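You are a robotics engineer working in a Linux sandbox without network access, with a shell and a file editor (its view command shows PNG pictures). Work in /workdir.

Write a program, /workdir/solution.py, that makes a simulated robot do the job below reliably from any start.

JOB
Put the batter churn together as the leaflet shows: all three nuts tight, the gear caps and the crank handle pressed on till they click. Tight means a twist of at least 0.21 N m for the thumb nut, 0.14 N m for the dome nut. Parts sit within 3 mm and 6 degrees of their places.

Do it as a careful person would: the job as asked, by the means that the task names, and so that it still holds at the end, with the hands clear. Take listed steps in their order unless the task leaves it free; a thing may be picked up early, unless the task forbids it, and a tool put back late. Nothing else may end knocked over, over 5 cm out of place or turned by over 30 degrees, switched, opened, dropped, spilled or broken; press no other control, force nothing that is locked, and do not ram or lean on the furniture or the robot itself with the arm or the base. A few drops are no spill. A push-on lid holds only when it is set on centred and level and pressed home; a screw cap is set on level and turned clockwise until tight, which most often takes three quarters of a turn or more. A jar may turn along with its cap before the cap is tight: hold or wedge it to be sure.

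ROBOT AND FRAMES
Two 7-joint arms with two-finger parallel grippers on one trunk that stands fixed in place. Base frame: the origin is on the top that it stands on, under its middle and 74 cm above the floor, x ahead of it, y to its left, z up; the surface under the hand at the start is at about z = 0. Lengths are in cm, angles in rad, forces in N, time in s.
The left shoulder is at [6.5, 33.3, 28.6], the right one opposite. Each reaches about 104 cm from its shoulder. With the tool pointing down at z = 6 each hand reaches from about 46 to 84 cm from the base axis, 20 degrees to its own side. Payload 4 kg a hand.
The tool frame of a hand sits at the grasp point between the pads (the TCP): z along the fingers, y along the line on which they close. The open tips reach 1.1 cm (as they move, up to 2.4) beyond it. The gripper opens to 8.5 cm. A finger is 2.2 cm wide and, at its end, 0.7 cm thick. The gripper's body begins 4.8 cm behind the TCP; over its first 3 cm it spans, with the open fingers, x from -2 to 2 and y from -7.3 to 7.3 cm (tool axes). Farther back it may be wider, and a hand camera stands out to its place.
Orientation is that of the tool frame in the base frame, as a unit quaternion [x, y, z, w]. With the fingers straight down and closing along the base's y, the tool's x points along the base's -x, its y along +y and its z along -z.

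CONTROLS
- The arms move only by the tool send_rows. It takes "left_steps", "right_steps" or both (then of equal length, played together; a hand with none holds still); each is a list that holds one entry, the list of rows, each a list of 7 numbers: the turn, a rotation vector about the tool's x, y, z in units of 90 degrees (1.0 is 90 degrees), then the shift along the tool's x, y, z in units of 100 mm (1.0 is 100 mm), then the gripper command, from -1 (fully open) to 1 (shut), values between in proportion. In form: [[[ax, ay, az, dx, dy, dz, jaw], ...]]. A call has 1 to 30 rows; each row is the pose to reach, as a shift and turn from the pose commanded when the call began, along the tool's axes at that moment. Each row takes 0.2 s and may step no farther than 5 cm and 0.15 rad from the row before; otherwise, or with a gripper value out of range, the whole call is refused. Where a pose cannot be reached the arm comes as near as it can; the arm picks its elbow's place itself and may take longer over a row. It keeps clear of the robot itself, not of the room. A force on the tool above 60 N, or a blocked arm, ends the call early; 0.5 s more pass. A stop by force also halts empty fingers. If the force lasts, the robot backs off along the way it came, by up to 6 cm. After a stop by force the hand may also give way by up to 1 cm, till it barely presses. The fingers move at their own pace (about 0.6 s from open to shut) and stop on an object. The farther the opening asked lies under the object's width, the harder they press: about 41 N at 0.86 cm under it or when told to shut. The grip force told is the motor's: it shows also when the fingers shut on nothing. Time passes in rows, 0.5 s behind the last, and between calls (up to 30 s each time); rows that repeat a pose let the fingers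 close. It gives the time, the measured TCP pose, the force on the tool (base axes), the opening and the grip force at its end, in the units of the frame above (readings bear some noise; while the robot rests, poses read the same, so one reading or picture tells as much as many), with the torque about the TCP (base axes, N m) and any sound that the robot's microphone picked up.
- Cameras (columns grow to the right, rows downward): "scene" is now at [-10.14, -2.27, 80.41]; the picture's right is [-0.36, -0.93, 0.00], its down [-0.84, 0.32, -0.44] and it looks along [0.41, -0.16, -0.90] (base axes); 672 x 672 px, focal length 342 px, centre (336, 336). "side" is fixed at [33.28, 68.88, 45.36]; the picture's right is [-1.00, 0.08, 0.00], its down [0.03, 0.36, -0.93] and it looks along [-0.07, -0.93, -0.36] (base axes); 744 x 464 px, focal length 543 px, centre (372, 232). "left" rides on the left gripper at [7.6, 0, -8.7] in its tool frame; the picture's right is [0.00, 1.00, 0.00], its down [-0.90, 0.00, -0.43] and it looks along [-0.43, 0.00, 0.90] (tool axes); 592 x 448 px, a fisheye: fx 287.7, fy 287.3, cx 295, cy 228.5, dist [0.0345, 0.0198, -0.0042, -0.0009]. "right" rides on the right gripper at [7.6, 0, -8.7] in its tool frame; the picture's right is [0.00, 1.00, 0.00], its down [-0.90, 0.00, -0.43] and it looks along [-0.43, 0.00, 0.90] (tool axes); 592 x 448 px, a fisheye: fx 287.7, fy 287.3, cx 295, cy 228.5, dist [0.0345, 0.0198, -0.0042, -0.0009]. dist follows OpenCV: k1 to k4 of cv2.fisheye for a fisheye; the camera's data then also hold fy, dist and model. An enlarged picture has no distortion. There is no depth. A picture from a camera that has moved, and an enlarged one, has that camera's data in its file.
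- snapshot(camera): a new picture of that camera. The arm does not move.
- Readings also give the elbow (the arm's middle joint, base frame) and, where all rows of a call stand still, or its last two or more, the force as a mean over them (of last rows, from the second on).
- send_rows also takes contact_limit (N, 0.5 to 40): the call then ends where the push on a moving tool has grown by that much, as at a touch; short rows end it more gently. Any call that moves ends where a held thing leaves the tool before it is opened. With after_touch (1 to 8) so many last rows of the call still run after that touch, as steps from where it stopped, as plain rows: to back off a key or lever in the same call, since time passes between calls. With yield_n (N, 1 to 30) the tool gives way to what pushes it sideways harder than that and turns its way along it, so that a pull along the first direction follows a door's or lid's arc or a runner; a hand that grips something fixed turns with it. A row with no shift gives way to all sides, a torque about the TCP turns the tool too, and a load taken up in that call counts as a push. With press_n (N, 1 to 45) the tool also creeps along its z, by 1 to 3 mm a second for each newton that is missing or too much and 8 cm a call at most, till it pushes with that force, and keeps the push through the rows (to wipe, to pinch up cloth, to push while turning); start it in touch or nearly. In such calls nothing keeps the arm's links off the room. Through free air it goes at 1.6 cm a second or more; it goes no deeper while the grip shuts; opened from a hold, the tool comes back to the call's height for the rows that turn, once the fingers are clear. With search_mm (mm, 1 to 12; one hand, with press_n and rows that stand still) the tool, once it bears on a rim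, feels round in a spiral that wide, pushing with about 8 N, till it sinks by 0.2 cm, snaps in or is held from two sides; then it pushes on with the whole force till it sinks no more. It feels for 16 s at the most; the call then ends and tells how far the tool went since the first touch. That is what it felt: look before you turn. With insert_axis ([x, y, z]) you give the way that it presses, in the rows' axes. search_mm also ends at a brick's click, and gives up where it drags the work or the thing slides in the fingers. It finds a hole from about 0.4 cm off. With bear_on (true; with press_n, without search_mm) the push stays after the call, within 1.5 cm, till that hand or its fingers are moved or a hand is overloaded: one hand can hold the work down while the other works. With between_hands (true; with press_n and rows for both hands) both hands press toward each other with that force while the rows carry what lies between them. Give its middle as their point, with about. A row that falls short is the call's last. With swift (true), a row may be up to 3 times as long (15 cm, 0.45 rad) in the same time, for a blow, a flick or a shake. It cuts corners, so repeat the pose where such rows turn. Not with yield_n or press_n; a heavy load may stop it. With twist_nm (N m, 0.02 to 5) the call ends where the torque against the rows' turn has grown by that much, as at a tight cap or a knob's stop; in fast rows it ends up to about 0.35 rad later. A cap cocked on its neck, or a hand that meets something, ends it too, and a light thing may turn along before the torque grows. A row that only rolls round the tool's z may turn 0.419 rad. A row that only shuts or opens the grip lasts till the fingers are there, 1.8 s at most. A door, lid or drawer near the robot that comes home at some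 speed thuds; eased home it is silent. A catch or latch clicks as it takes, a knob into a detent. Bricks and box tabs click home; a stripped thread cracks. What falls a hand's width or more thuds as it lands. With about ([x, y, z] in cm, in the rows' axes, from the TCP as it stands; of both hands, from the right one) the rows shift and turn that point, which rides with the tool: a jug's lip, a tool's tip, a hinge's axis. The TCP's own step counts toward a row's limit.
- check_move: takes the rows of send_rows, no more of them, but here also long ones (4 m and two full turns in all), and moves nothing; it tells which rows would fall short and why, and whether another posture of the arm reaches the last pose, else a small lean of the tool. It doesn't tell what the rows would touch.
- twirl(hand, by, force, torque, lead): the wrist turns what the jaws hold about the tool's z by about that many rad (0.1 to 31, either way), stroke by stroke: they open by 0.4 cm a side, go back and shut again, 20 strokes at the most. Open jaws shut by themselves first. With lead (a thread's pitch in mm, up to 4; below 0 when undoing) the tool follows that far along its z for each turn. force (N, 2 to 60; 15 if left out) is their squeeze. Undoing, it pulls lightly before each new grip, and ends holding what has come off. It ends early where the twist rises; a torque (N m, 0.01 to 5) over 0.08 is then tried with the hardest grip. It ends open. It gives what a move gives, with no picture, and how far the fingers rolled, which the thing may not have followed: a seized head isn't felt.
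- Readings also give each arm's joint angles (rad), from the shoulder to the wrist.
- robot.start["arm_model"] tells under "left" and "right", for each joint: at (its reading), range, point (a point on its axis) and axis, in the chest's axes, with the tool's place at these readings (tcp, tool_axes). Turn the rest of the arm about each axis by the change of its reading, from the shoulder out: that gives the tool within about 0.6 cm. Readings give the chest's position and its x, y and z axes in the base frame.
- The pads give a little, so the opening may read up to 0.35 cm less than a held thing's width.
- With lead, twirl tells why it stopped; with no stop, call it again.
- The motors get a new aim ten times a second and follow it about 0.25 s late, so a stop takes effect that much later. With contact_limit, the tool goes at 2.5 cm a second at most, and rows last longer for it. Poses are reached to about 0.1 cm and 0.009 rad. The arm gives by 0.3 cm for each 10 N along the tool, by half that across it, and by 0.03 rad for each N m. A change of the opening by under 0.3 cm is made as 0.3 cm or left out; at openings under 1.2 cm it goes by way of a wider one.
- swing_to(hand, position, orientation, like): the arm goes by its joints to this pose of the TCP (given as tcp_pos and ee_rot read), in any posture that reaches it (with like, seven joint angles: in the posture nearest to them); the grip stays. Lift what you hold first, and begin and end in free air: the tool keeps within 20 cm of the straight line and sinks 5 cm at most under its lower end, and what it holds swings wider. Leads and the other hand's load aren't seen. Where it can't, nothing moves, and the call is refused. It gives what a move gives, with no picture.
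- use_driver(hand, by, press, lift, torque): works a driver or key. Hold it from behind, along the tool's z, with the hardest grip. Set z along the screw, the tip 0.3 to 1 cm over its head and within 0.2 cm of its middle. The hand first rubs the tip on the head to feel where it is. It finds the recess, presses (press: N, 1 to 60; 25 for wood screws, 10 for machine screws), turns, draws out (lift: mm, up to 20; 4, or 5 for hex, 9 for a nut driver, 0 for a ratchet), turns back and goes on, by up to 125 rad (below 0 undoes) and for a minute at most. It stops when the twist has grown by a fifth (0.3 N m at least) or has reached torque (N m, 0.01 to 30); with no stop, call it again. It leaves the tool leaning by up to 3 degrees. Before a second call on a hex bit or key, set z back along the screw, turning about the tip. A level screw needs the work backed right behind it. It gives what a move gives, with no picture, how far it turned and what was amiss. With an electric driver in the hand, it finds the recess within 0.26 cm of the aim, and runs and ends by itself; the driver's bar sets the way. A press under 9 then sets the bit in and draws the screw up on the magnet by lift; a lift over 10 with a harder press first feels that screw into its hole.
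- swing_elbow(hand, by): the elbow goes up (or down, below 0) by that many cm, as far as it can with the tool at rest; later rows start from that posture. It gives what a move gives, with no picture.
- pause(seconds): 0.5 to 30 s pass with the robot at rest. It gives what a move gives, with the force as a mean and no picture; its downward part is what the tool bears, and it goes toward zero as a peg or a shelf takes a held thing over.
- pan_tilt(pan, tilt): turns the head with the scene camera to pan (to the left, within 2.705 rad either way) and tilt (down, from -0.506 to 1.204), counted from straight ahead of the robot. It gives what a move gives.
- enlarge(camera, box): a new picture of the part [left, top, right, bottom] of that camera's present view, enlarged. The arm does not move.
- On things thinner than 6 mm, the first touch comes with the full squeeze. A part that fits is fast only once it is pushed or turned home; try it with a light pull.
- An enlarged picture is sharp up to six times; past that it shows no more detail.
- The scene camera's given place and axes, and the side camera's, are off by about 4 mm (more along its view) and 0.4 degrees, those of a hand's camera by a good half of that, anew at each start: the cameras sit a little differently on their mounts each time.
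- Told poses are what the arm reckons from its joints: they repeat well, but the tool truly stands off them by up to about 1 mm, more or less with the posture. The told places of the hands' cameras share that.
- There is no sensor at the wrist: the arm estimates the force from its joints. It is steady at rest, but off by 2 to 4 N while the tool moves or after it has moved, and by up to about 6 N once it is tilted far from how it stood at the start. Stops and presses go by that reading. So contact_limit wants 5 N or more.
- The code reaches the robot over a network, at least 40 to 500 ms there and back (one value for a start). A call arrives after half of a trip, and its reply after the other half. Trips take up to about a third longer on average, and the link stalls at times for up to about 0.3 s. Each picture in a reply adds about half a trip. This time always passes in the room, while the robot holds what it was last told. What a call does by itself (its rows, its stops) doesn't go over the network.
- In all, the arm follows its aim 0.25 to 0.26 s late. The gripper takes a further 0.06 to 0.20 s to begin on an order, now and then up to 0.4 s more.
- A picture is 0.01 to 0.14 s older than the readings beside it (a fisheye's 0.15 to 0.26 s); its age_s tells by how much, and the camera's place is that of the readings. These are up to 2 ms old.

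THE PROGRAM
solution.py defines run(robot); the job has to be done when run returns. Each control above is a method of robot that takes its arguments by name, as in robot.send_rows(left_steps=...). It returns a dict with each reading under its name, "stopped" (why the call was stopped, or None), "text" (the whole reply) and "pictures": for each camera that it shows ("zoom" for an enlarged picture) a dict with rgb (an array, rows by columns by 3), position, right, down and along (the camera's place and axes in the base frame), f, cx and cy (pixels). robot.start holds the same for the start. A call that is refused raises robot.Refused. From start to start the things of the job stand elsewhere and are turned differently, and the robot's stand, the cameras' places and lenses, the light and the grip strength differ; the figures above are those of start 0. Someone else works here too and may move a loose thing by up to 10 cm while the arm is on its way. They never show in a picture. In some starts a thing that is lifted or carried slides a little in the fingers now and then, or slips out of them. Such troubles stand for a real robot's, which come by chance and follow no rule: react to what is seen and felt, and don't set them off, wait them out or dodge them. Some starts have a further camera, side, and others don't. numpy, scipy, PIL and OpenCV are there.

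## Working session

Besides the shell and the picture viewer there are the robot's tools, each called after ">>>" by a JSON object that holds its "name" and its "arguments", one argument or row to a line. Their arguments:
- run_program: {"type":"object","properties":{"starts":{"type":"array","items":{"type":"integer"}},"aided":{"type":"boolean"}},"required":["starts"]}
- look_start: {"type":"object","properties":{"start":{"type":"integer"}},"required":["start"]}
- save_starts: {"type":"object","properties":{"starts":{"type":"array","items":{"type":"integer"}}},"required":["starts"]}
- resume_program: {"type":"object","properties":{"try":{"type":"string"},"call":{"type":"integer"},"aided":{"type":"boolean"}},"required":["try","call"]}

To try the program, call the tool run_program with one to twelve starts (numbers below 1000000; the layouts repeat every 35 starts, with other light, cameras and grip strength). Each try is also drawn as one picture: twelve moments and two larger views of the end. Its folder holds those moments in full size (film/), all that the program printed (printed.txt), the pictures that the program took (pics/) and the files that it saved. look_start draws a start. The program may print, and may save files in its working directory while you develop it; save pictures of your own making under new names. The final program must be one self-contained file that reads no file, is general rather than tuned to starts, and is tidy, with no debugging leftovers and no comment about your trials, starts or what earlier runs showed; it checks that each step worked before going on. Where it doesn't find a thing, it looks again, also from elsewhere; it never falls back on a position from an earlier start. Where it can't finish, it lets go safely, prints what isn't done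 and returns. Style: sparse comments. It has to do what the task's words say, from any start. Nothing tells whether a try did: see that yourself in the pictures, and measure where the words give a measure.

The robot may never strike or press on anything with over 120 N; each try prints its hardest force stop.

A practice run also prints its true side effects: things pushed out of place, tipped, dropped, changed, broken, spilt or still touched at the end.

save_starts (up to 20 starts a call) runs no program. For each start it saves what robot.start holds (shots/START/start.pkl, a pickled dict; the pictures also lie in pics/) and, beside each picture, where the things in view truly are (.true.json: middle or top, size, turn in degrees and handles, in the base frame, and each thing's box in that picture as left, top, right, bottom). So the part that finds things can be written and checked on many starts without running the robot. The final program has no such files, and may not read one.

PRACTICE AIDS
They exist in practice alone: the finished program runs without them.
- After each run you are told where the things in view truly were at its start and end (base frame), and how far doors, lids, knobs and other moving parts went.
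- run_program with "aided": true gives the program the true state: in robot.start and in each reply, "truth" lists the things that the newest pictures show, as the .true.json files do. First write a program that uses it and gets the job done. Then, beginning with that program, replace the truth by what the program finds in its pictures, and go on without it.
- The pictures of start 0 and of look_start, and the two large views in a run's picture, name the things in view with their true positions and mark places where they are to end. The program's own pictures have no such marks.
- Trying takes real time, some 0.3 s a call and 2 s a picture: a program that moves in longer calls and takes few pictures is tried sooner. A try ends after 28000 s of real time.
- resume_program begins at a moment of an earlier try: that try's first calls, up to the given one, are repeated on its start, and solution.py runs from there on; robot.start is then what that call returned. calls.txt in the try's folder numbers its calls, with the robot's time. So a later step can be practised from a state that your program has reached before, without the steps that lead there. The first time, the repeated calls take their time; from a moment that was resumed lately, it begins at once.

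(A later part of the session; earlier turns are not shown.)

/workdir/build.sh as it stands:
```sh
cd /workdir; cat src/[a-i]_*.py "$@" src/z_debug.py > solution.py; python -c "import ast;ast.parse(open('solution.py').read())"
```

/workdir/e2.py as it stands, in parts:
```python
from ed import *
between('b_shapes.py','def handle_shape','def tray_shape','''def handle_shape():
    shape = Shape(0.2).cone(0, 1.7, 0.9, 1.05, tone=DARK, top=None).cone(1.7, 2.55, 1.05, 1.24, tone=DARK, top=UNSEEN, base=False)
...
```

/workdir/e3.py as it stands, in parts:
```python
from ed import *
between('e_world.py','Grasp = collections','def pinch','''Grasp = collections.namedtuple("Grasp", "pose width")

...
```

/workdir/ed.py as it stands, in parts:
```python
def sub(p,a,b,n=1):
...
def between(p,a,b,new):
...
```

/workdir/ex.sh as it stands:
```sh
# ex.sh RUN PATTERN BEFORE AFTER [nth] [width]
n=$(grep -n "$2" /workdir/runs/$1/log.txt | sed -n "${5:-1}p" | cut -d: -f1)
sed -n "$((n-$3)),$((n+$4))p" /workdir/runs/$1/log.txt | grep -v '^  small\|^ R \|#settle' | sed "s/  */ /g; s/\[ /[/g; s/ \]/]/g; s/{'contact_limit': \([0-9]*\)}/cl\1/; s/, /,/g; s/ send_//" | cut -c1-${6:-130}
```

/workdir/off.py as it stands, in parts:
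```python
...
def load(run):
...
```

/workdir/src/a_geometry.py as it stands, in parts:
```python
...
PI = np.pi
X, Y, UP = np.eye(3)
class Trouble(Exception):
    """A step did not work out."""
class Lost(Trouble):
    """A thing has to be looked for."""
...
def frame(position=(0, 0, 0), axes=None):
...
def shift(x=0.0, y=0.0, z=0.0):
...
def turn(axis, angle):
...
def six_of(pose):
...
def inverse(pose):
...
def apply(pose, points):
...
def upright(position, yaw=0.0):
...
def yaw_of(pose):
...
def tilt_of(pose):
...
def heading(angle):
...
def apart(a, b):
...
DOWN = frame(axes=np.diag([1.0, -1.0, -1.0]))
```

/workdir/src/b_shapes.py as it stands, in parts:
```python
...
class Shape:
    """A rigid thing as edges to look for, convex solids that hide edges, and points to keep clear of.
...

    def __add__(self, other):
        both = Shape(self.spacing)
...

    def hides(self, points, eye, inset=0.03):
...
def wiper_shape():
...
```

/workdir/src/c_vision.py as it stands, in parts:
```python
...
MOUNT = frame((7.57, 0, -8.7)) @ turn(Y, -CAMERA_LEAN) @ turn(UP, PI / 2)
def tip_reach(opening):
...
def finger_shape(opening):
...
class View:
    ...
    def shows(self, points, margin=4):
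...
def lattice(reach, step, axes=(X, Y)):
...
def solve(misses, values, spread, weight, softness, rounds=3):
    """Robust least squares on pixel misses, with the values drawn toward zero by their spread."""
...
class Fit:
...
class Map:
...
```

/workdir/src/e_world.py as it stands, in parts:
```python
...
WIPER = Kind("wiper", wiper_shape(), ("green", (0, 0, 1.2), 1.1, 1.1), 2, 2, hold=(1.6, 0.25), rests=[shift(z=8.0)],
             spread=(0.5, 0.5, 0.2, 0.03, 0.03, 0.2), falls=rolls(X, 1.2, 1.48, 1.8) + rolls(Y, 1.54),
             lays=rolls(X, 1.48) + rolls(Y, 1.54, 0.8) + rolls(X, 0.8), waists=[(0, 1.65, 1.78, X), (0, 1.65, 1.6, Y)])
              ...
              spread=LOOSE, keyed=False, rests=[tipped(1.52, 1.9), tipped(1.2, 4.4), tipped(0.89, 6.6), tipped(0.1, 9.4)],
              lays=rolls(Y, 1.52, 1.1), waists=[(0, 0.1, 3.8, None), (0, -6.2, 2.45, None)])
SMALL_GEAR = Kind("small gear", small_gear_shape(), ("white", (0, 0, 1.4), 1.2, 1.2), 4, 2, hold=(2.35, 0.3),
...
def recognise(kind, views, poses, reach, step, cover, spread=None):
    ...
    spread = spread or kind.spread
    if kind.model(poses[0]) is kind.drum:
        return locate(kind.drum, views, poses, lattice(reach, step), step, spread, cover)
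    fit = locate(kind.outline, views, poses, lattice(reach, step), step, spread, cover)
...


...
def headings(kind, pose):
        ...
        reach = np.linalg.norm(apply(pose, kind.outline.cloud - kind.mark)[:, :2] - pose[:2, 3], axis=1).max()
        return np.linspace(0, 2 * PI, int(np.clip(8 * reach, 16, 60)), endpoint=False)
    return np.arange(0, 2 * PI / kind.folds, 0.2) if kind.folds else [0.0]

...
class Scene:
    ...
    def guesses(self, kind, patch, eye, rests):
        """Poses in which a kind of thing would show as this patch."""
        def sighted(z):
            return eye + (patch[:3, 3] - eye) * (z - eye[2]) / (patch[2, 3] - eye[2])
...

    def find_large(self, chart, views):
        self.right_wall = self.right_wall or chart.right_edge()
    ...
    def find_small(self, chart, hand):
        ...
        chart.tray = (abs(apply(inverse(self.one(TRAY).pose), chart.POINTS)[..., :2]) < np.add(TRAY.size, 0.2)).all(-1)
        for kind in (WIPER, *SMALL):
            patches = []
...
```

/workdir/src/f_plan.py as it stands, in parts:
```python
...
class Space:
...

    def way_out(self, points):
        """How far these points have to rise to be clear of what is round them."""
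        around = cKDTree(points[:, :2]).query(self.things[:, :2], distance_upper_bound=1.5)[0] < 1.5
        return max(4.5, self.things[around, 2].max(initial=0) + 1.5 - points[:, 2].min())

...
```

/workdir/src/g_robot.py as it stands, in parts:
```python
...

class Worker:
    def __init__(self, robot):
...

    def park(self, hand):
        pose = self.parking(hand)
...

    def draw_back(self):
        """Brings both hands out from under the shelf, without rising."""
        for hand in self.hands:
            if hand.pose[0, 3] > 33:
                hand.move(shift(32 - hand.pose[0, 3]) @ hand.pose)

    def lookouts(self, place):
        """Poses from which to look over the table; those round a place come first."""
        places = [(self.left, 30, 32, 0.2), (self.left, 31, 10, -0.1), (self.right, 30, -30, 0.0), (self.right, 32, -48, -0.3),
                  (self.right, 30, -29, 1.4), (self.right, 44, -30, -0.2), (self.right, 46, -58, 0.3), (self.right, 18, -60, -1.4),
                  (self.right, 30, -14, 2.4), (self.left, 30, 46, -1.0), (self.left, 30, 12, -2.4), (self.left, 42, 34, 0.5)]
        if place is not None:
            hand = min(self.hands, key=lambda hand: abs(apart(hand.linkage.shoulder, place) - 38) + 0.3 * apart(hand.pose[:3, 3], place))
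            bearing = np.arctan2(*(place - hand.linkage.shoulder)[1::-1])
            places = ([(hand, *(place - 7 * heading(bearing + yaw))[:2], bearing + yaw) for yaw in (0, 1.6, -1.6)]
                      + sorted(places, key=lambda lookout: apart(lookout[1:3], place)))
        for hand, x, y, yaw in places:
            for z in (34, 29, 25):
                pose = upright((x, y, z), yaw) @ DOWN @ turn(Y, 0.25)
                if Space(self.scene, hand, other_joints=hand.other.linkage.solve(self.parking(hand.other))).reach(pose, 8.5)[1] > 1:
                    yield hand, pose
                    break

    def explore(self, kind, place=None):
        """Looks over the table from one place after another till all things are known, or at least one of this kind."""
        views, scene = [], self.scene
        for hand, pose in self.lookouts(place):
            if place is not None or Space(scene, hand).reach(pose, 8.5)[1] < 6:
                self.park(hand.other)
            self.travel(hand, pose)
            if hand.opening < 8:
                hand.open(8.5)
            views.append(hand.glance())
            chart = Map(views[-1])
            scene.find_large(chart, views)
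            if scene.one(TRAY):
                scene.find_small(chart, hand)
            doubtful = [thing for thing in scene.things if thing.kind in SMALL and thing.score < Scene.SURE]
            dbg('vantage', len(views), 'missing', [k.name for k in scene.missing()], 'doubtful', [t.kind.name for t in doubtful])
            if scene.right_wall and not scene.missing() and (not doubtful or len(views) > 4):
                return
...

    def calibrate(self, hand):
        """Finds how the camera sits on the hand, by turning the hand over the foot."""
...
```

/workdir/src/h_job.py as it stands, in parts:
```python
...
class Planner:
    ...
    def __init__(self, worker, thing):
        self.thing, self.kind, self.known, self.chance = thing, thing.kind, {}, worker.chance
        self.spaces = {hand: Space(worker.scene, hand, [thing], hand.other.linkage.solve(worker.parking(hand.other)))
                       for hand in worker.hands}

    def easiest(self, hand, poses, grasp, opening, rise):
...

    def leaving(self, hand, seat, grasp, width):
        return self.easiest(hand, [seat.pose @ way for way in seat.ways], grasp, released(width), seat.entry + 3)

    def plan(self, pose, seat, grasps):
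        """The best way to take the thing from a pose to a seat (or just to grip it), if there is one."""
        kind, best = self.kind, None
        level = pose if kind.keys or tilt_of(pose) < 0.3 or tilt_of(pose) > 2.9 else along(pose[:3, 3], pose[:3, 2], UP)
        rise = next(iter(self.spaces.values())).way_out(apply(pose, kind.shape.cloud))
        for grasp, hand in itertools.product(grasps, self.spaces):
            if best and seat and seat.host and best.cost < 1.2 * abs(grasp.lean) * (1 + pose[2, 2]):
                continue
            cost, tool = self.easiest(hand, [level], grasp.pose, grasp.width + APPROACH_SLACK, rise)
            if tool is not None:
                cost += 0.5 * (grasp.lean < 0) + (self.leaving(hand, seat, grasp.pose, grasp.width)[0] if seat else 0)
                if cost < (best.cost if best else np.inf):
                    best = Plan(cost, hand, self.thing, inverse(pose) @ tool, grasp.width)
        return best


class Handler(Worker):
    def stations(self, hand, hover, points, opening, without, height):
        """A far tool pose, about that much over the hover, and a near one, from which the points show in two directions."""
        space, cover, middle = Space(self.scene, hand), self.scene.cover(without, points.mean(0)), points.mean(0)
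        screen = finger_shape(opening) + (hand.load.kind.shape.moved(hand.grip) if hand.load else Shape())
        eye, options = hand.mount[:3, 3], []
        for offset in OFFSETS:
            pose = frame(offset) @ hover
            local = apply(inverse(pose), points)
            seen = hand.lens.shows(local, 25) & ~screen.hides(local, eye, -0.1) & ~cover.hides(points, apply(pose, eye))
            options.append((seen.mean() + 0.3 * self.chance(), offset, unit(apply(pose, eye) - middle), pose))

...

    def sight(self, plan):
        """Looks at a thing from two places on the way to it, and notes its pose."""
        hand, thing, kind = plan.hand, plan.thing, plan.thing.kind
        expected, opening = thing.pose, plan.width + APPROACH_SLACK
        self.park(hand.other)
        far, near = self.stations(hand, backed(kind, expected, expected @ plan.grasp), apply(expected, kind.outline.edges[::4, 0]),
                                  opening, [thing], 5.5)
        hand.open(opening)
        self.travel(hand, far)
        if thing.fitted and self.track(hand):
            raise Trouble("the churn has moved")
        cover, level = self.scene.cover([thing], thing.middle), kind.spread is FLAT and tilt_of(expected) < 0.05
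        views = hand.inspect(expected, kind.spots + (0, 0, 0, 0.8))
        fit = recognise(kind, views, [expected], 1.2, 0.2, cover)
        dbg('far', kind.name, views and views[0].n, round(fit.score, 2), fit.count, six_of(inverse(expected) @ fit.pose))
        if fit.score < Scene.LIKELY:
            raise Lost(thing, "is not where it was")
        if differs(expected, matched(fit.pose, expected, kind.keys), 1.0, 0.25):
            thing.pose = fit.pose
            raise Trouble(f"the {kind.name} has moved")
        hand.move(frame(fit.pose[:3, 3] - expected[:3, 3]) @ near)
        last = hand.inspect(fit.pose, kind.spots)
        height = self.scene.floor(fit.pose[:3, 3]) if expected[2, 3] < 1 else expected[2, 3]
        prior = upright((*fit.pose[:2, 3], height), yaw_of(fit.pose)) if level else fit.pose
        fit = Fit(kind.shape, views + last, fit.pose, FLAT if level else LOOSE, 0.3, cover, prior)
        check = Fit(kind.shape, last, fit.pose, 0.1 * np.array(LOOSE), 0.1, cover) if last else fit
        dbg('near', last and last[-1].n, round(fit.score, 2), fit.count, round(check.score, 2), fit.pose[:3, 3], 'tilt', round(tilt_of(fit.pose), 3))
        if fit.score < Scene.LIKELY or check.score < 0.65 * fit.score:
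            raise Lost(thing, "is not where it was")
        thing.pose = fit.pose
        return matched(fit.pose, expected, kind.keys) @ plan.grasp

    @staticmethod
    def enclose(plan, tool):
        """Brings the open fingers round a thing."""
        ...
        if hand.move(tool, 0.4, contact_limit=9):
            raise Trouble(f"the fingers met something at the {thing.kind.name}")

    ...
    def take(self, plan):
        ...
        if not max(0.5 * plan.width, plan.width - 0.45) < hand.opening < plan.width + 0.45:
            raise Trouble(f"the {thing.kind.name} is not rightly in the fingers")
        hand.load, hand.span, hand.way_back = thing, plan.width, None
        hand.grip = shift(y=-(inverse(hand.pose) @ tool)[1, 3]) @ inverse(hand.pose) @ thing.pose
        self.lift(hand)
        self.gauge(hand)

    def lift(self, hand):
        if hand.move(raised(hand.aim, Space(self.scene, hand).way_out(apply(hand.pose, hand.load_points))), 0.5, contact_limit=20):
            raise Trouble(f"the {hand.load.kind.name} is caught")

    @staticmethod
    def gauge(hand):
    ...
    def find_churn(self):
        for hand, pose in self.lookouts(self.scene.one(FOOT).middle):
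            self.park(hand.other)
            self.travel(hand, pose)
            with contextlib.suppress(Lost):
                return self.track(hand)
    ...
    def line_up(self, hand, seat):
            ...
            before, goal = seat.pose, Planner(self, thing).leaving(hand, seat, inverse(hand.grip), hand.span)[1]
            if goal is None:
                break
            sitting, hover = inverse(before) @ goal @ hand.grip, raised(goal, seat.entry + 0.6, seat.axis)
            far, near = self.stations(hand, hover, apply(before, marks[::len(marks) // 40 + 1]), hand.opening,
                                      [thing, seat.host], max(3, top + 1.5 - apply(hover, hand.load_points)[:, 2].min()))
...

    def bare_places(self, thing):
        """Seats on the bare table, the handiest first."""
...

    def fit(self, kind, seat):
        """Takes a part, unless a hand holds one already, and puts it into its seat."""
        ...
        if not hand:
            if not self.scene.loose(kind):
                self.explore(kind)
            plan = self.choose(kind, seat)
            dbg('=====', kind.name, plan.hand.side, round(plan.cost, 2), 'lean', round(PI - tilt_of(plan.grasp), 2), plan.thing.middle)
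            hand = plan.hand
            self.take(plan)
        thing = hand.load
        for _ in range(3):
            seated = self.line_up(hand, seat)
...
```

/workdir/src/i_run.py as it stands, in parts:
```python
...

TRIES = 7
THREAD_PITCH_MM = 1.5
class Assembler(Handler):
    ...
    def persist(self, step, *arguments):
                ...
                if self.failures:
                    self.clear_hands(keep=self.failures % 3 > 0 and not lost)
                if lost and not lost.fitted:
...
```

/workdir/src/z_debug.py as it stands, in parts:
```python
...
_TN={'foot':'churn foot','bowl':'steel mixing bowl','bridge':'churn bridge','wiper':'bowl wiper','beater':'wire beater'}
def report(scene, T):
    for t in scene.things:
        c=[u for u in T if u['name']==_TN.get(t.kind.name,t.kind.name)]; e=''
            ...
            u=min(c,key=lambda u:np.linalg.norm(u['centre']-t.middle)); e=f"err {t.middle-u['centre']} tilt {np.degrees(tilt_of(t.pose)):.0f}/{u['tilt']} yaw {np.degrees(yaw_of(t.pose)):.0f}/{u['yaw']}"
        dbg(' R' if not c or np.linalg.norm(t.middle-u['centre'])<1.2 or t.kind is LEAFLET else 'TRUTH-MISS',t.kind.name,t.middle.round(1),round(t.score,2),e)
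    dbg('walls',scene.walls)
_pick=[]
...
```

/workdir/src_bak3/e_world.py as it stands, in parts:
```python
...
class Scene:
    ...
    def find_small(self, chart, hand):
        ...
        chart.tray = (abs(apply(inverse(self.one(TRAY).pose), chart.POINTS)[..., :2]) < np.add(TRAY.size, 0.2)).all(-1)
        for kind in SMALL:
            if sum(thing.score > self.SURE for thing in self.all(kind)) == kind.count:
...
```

```bash
cd /workdir; cat > e5.py <<'EOF'
from ed import *
sub('b_shapes.py','''    def __add__(self, other):''','''    def above(self, z):
        part = self + Shape()
        part.edges = part.edges[part.edges[:, 0, 2] > z]
        return part

    def __add__(self, other):''')
sub('e_world.py','''spread=(0.5, 0.5, 0.2, 0.03, 0.03, 0.2), falls''','''outline=wiper_shape().above(-3.6), drum=wiper_shape(), spread=(0.5, 0.5, 0.2, 0.03, 0.03, 0.2),
             falls''')
sub('e_world.py','for kind in (WIPER, *SMALL):','for kind in SMALL:')
sub('e_world.py','np.clip(8 * reach, 16, 60)','np.clip(8 * reach, 24, 60)')
sub('e_world.py','''              lays=rolls(Y, 1.52, 1.1),''','''              falls=rolls(Y, 1.9), lays=rolls(Y, 1.52, 1.1),''')
sub('e_world.py','''    if kind.model(poses[0]) is kind.drum:
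        return locate(kind.drum, views, poses, lattice(reach, step), step, spread, cover)''','''    if kind.model(poses[0]) is kind.drum:
        return locate(kind.drum, views, poses, lattice(reach, step), step, spread, cover, 4)''')

between('g_robot.py','    def draw_back','    def calibrate','''    def draw_back(self):
        """Brings the right elbow away from the wall and both hands out from under the shelf, without rising."""
        if self.right.read("elbow")[1] < self.right.linkage.shoulder[1] - 2:
            self.right.call("swing_elbow", hand="right", by=15)
        for hand in self.hands:
            if hand.pose[0, 3] > 33:
                hand.move(shift(32 - hand.pose[0, 3]) @ hand.pose)

    def vantages(self):
        """Poses over the table, and how clearly each of its spots shows from there."""
        fingers, eye = finger_shape(8.5), MOUNT[:3, 3]
        for hand, radius, angle, roll, z in itertools.product(self.hands, (28, 35, 43), np.arange(-1.8, 1.9, 0.3),
                                                              (0, 1.2, -1.2, 2.3, -2.3), (34, 28)):
            base = hand.linkage.shoulder * (1, 1, 0)
            pose = upright(base + radius * heading(angle) + z * UP, angle + roll) @ DOWN @ turn(Y, 0.2)
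            if hand.linkage.solve(pose) is not None:
                local = apply(inverse(pose), TABLE)
                seen = hand.lens.shows(local, 25) & ~fingers.hides(local, eye, -0.3)
                yield hand, pose, seen * ramp(np.linalg.norm(local - eye, axis=1), 80, 38)

    def lookouts(self, place=None):
        """Poses that each show the most of what has been seen least, above all round a place or else the tray."""
        options, seen = list(self.vantages()), np.zeros(len(TABLE))
        for _ in range(9):
            tray, worth = self.scene.one(TRAY), self.scene.on_table(TABLE) * 0.3 ** seen
            if place is not None or tray:
                distance = np.linalg.norm((TABLE - (tray.middle if place is None else place))[:, :2], axis=1)
                worth *= 1 + (8 if place is None else 40) * np.exp(-0.5 * (distance / 11) ** 2)
            options.sort(key=lambda option: -worth @ option[2] / (150 + apart(option[0].pose[:3, 3], option[1][:3, 3])))
            spaces = {hand: self.space_alone(hand) for hand in self.hands}
            hand, pose, clarity = next((option for option in options if spaces[option[0]].reach(option[1], 8.5)[1] > 1.5), [None] * 3)
            if not hand:
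                return
            self.park(hand.other)
            self.travel(hand, pose)
            if hand.opening < 8:
                hand.open(8.5)
            yield hand
            seen += clarity
            options = [option for option in options if apart(apply(option[1], MOUNT[:3, 3]), apply(pose, MOUNT[:3, 3])) > 8]

    def explore(self, kind, place=None):
        """Looks over the table from one place after another till all things are known, or at least one of this kind."""
        views, scene = [], self.scene
        if kind.falls:
            scene.upset.add(kind)
        for hand in self.lookouts(place):
            views.append(hand.glance())
            chart = Map(views[-1])
            scene.find_large(chart, views)
            if scene.one(TRAY):
                scene.find_small(chart, hand)
            lacking = [other for other in LARGE + SMALL if scene.lacks(other, Scene.SURE * (other in SMALL and len(views) < 4))]
            dbg('vantage', len(views), hand.side, hand.pose[:3, 3], 'lacking', [k.name for k in lacking])
            if scene.right_wall and not lacking and len(views) > (kind in LARGE):
                break
        if _seen: report(scene, [u for v in _seen.values() for u in v], kind)
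        if not scene.loose(kind):
            raise Trouble(f"no {kind.name} is to be seen")

    def search(self, lost, around=14):
        """Finds a lost thing anew, and the loose things round it."""
        self.scene.things = [thing for thing in self.scene.things if thing is not lost]
        for thing in self.scene.things:
            if not thing.fitted and thing.kind is not LEAFLET and apart(thing.middle, lost.middle) < around + thing.kind.radius:
                thing.score = 0.0
        self.explore(lost.kind, lost.middle)

''')
sub('g_robot.py','class Worker:','''TABLE = np.array(list(itertools.product(np.arange(6.0, 72, 4), np.arange(-86, 88, 4), [0])))


class Worker:''')
sub('g_robot.py','''    def park(self, hand):''','''    def space_alone(self, hand, without=()):
        """What an arm has to keep clear of once the other is parked."""
        return Space(self.scene, hand, without, hand.other.linkage.solve(self.parking(hand.other)))

    def park(self, hand):''')
sub('z_debug.py','''def report(scene, T):
    for t in scene.things:''','''def report(scene, T, kind=None):
    if kind is FOOT: return
    for t in scene.loose(kind) if kind else scene.things:''')
sub('z_debug.py',"""dbg(' R' if not c""","""dbg((' FOUND' if kind else ' R') if not c""")
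sub('z_debug.py',"""    dbg('walls',scene.walls)""","""    if not kind: dbg('walls',scene.walls)""")
sub('f_plan.py','''        return max(4.5, self.things[around, 2].max(initial=0) + 1.5 - points[:, 2].min())''','''        return max(least, self.things[around, 2].max(initial=1) + 1.5 - points[:, 2].min())''')
sub('f_plan.py','def way_out(self, points):','def way_out(self, points, least=4.5):')

# ---- handling
sub('h_job.py','''        self.spaces = {hand: Space(worker.scene, hand, [thing], hand.other.linkage.solve(worker.parking(hand.other)))
                       for hand in worker.hands}
''','''        self.spaces = {hand: worker.space_alone(hand, [thing]) for hand in worker.hands}
''')
between('h_job.py','    def leaving','class Handler','''    def leaving(self, hand, seat, grasp, width):
        if seat.host and apply(grasp, [(x, 0, tip_reach(width)) for x in (-1.1, 1.1)])[:, 2].min() < 0:
            return np.inf, None
        return self.easiest(hand, [seat.pose @ way for way in seat.ways], grasp, released(width), seat.entry + 3)

    def plan(self, pose, seat, grasps):
        """The best way to take the thing from a pose to a seat (or just to grip it), if there is one."""
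        kind, best = self.kind, None
        rise = next(iter(self.spaces.values())).way_out(apply(pose, kind.shape.cloud))
        for grasp, hand in itertools.product(grasps, self.spaces):
            if best and seat and seat.host and best.cost < 1.2 * (PI - tilt_of(grasp.pose)) * (1 + pose[2, 2]):
                continue
            cost, tool = self.easiest(hand, [kind.levelled(pose)], grasp.pose, grasp.width + APPROACH_SLACK, rise)
            if tool is not None:
                cost += 0.5 * (grasp.pose[2, 0] < -0.01) + (self.leaving(hand, seat, grasp.pose, grasp.width)[0] if seat else 0)
                if cost < (best.cost if best else np.inf):
                    best = Plan(cost, hand, self.thing, inverse(pose) @ tool, grasp.width)
        return best

    def direct(self, pose, seat):
        """A plan that brings the thing to its seat in one go."""
        kind = self.kind
        for grasps in (kind.usual, kind.steep + ([] if kind.twins else kind.low_grasps(pose))):
            plan = self.plan(pose, seat, grasps)
            if plan and plan.cost < 9:
                return plan
        return None


''')
between('h_job.py','    def sight','    @staticmethod\n    def enclose','''    def sight(self, plan):
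        """Looks at a thing from two places on the way to it, and notes its pose."""
        hand, thing, kind = plan.hand, plan.thing, plan.thing.kind
        expected, opening, model = thing.pose, plan.width + APPROACH_SLACK, kind.model(thing.pose)
        self.park(hand.other)
        marks = apply(expected, (kind.outline if model is kind.shape else model).edges[::4, 0])
        far, near = self.stations(hand, backed(kind, expected, expected @ plan.grasp), marks, opening, [thing], 5.5)
        hand.open(opening)
        self.travel(hand, far)
        if thing.fitted and self.track(hand):
            raise Trouble("the churn has moved")
        cover, views = self.scene.cover([thing], thing.middle), hand.inspect(expected, kind.spots + (0, 0, 0, 0.8))
        fit = recognise(kind, views, [expected], 1.2, 0.2, cover, LOOSE if tilt_of(expected) > 0.05 else None)
        dbg('far', kind.name, views and views[0].n, round(fit.score, 2), fit.count, six_of(inverse(expected) @ fit.pose))
        if fit.score > 0.3:
            if differs(expected, matched(fit.pose, expected, kind.keys), 1.2, 0.3):
                thing.pose = fit.pose
                raise Trouble(f"the {kind.name} has moved")
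            hand.move(frame(fit.pose[:3, 3] - expected[:3, 3]) @ near)
            last = hand.inspect(fit.pose, kind.spots)
            fit = self.scene.refine(thing, views + last, fit.pose, cover)
            check = Fit(model, last, fit.pose, 0.1 * np.array(LOOSE), 0.1, cover) if last else fit
            dbg('near', last and last[-1].n, round(fit.score, 2), fit.count, round(check.score, 2), fit.pose[:3, 3], 'tilt', round(tilt_of(fit.pose), 3))
            if fit.score > Scene.LIKELY and check.score > 0.65 * fit.score:
                thing.pose = fit.pose
                if fit.pose[:3, 2] @ expected[:3, 2] < 0.92:
                    raise Trouble(f"the {kind.name} lies otherwise")
                return matched(fit.pose, expected, kind.keys) @ plan.grasp
        self.scene.letdowns.append(thing)
        raise Lost(thing, "is not where it was")

''')
sub('e_world.py','''    def find_large(self''','''    def refine(self, thing, views, pose, cover):
        """A thing's pose in views from two sides: flat on what it stands on, unless it clearly lies otherwise."""
        kind, middle = thing.kind, apply(pose, thing.kind.middle)
        fits = [(0.0, Fit(kind.model(pose), views, pose, LOOSE, 0.3, cover))]
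        if kind.spread is FLAT and tilt_of(pose) < 0.3:
            prior = upright((*pose[:2, 3], thing.pose[2, 3] if thing.fitted else self.floor(middle)), yaw_of(pose))
            fits.append((0.08, Fit(kind.shape, views, pose, FLAT, 0.3, cover, prior)))
        if kind in self.upset and kind in SMALL and not thing.fitted:
            def guesses(rests):
                ways = [turn(UP, yaw) @ rest for rest in rests for yaw in headings(kind, rest)]
                return [frame(middle - apply(way, kind.middle)) @ way for way in ways]

            fits.append((-0.05, any_way(kind, views, guesses, 0.4, 0.2, cover, True)))
        return max(fits, key=lambda fit: fit[0] + fit[1].score)[1]

    def find_large(self''')
sub('h_job.py','''            raise Trouble(f"the fingers met something at the {thing.kind.name}")''','''            raise Lost(thing, "has something in the way of the fingers")''')
sub('h_job.py','''            raise Trouble(f"the {thing.kind.name} is not rightly in the fingers")''','''            raise Lost(thing, "is not rightly in the fingers")''')
between('h_job.py','''        self.lift(hand)
        self.gauge(hand)''','    @staticmethod\n    def gauge','''        self.lift(hand)

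    def lift(self, hand, least=4.5):
        rise = Space(self.scene, hand).way_out(apply(hand.pose, hand.load_points), least)
        if rise and hand.move(raised(hand.aim, rise), 0.5, contact_limit=20):
            raise Trouble(f"the {hand.load.kind.name} is caught")

''')
sub('h_job.py','''        for hand, pose in self.lookouts(self.scene.one(FOOT).middle):
            self.park(hand.other)
            self.travel(hand, pose)
''','''        for hand in self.lookouts(self.scene.one(FOOT).middle):
''')
sub('h_job.py','''            if goal is None:
                break
''','''            if goal is None:
                self.set_down(hand)
                raise Lost(thing, "had to be put down")
''')
between('h_job.py','    def bare_places','    def fit(','''    def bare_places(self, thing, lay):
        """Seats just over the bare table for a thing held in some way, the handiest first."""
        kind, (far, right) = thing.kind, self.scene.walls
        others = cKDTree(np.r_[self.scene.points([thing]), self.scene.clutter][:, :2])
        spots = lattice(60, 3) + (36, 0, 0)
        spots = spots[(spots[:, 0] > 17) & (spots[:, 0] < far - 8) & (abs(spots[:, 1] - right - 60) < 50)]
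        room = others.query(spots[:, :2])[0] - kind.radius
        tray = self.scene.one(TRAY)
        if tray:
            room[(abs(apply(inverse(tray.pose), spots)[:, :2]) < TRAY.size).all(1)] = 0
        order = np.argsort(np.linalg.norm(spots - (thing.middle + (38, 0, 0)) / 2, axis=1) - 3 * np.minimum(room, 8))
        for spot, way in itertools.product(spots[order][room[order] > 2][:60:3], turns(8 if kind.folds or abs(lay[2, 2]) < 0.99 else 1)):
            held, settled = (frame(spot - apply(pose, kind.middle) * (1, 1, 0)) @ kind.grounded(pose)
                             for pose in (way @ lay, way @ kind.lays[0]))
            yield Seat(None, raised(held, 1.0), sag=inverse(raised(held, 1.0)) @ settled)

    def set_down(self, hand, places=()):
        """Lays the load on the table: at one of these places, or else wherever there is room."""
        thing, planner = hand.load, Planner(self, hand.load)
        anywhere = (place for lay in (*thing.kind.lays, hand.pose @ hand.grip) for place in self.bare_places(thing, lay))
        for place in itertools.chain(places, anywhere):
            goal = planner.leaving(hand, place, inverse(hand.grip), hand.span)[1]
            if goal is None or cKDTree(self.scene.clutter).query(place.pose[:3, 3] * (1, 1, 0))[0] < 3:
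                continue
            self.travel(hand, raised(goal, 2.5))
            self.lower(hand, goal, 0.3, 0.4) or self.lower(hand, goal, -1.3, 0.1, limit=6)
            if hand.pose[2, 3] - goal[2, 3] < 0.4:
                return self.let_go(hand)
            self.scene.clutter = np.r_[self.scene.clutter, apply(goal, hand.load_points) * (1, 1, 0)]
            self.lift(hand)
        raise Trouble(f"there is no room to put the {thing.kind.name} down")

    def restage(self, planner, seat):
        """Sets a thing upright or moves it to where it is easier to take; returns whether there was a way."""
        thing, kind = planner.thing, planner.kind
        grasps = [grasp for grasp in kind.usual + kind.steep + kind.low_grasps(thing.pose) if planner.plan(thing.pose, None, [grasp])]
        for lay in (*kind.lays, thing.pose) if grasps else ():
            firsts = ((planner.plan(thing.pose, place, grasps), place) for place in self.bare_places(thing, lay))
            ways = ((first, planner.direct(place.pose @ place.sag, seat), place) for first, place in firsts if first)
            options = list(itertools.islice((way for way in ways if way[1]), 10))
            if options:
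                first, second, place = min(options, key=lambda way: way[0].cost + way[1].cost)
                dbg('===== stage', kind.name, first.hand.side, round(first.cost, 2), round(second.cost, 2), 'w', first.width, 'lean', round(PI - tilt_of(thing.pose @ first.grasp), 2), 'lay', round(tilt_of(lay), 2), thing.middle, place.pose[:3, 3])
                self.take(first)
                self.set_down(first.hand, [place])
                self.search(thing, -thing.kind.radius)
                return True
        return False

    def choose(self, kind, seat):
        """A plan for a loose thing of the kind; one is first moved if no hand can do it in one go."""
        for _ in range(4):
            if not self.scene.loose(kind):
                self.explore(kind)
            planners = sorted((Planner(self, thing) for thing in self.scene.loose(kind)), key=lambda planner: self.dice.random())
            plans = [plan for plan in (planner.direct(planner.thing.pose, seat) for planner in planners) if plan]
            if plans:
                return min(plans, key=lambda plan: plan.cost + 10 * max(0, Scene.SURE - plan.thing.score))
            if not any(self.restage(planner, seat) for planner in planners):
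                self.scene.letdowns.append(planners[0].thing)
                raise Lost(planners[0].thing, "seems to lie where no hand can take it")
        raise Trouble(f"the {kind.name} lies awkwardly")

''')
sub('h_job.py','''            if not self.scene.loose(kind):
                self.explore(kind)
            plan = self.choose(kind, seat)
''','''            plan = self.choose(kind, seat)
''')
sub('h_job.py','''            self.take(plan)
        thing = hand.load''','''            self.take(plan)
            self.gauge(hand)
        thing = hand.load''')
sub('i_run.py','''                self.lift(hand)
                if not keep:
                    self.set_down(hand)
''','''                self.lift(hand, 0)
                if not keep:
                    thing = hand.load
                    self.set_down(hand)
                    thing.score = 0.0
''')
sub('i_run.py','TRIES = 7','TRIES = 12')
sub('i_run.py','''keep=self.failures % 3 > 0 and not lost)''','''keep=self.failures % 3 > 0 and (not lost or lost.fitted))''')
EOF
python e5.py; sh ex.sh 023_start18 "^held 91" 8 12 1 140
```

```text
far bridge 85 0.56 366 [0.09 -0.05 0.18 0.02 0. 0.]
 #156 t315 r 4r j0.41 [13.38,5.19,11.84] F [0.8,1.1,-0.2] w 2.48 0.1 
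near 90 0.54 670 0.55 [14.23 4.95 2.84] tilt 0.037
 #161 t318 r 1r j0.41 [13.94,5.12,11.97] F [-0.4,-0.2,0.1] w 2.48 0.0 
 #162 t321 r 11r j0.41 cl9 [14.05,5.01,7.63] F [1.3,0.3,0.7] w 2.48 0.0 
 #163 t323 r 1r j1.00 [14.04,5.03,7.63] F [1.4,0.6,0.2] w 0.8 21.7 
grip 0.8
 #164 t326 r 10r j1.00 cl20 [14.11,5.04,12.17] F [0.0,-0.8,-6.3] w 0.8 21.6 
held 91 [0.05,0.09,0.19] 1 [0.04 -0.2 -0.02 0.16 -0.1 0.17]
TROUBLE the bridge has shifted in the fingers
 #169 t332 r 10r j1.00 cl20 [14.07,4.97,16.67] F [1.1,-0.2,-5.5] w 0.8 21.9 
SLIDE 170 churn bridge [0.09 0.02 5.07] -> [0.85 -0.04 5.3] at [28.6 -9.6 16.2] -158.0 17
 #170 t336 r swing [28.61,-10.33,21.52] F [0.4,2.8,-4.3] w 0.56 20.7 
SLIDE 171 churn bridge [0.85 -0.04 5.3] -> [-12.24 3.02 22.85] at [19. -33.6 1.9] 134.0 117
 #171 t339 r swing [29.99,-27.42,24.75] F [1.3,1.2,-0.2] w 0.0 18.4 STOP stopped (right hand): the held thing left the tool; the commanded p
TROUBLE the bridge has slipped out of the fingers
LEFT 172 churn bridge [19.0,-33.6,1.9] 134.0 117
 #172 t342 r swing [23.08,-28.99,33.97] F [2.9,-0.1,-3.2] w 0.0 18.1 
 #173 t344 r 1r j-1.00 [23.1,-28.98,33.96] F [3.0,0.1,-3.3] w 8.48 0.1 
 large tray [30. -52.] 0.57 128
 large bridge [21. -32.2] 0.41 271
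```

```bash
cd /workdir && ls && cat build.sh && wc -l src/* && sh build.sh && python -c "import ast;ast.parse(open('solution.py').read())"
```

```text
__pycache__
build.sh
d1.py
d2.py
d3.py
d4.py
d5.py
e1.py
e2.py
e3.py
e4.py
e5.py
ed.py
ev.sh
ex.sh
g1.py
g2.py
g3.py
h1.py
lg.sh
lib.py
m1.py
m2.py
m3.py
mont.py
o1.py
o2.py
o3.py
off.py
p1.py
p2.py
p3.py
pics
runs
shots
solution.py
src
src_bak1
src_bak2
src_bak3
start0
t1.py
tr.py
v1.py
cd /workdir; cat src/[a-i]_*.py "$@" src/z_debug.py > solution.py; python -c "import ast;ast.parse(open('solution.py').read())"
    97 src/a_geometry.py
   327 src/b_shapes.py
   266 src/c_vision.py
   196 src/d_arm.py
   365 src/e_world.py
   123 src/f_plan.py
   162 src/g_robot.py
   410 src/h_job.py
   170 src/i_run.py
    40 src/x_drop.py
    39 src/x_job.py
    39 src/x_job0.py
    76 src/x_lib.py
    11 src/x_test.py
    97 src/z_debug.py
  2418 total
```

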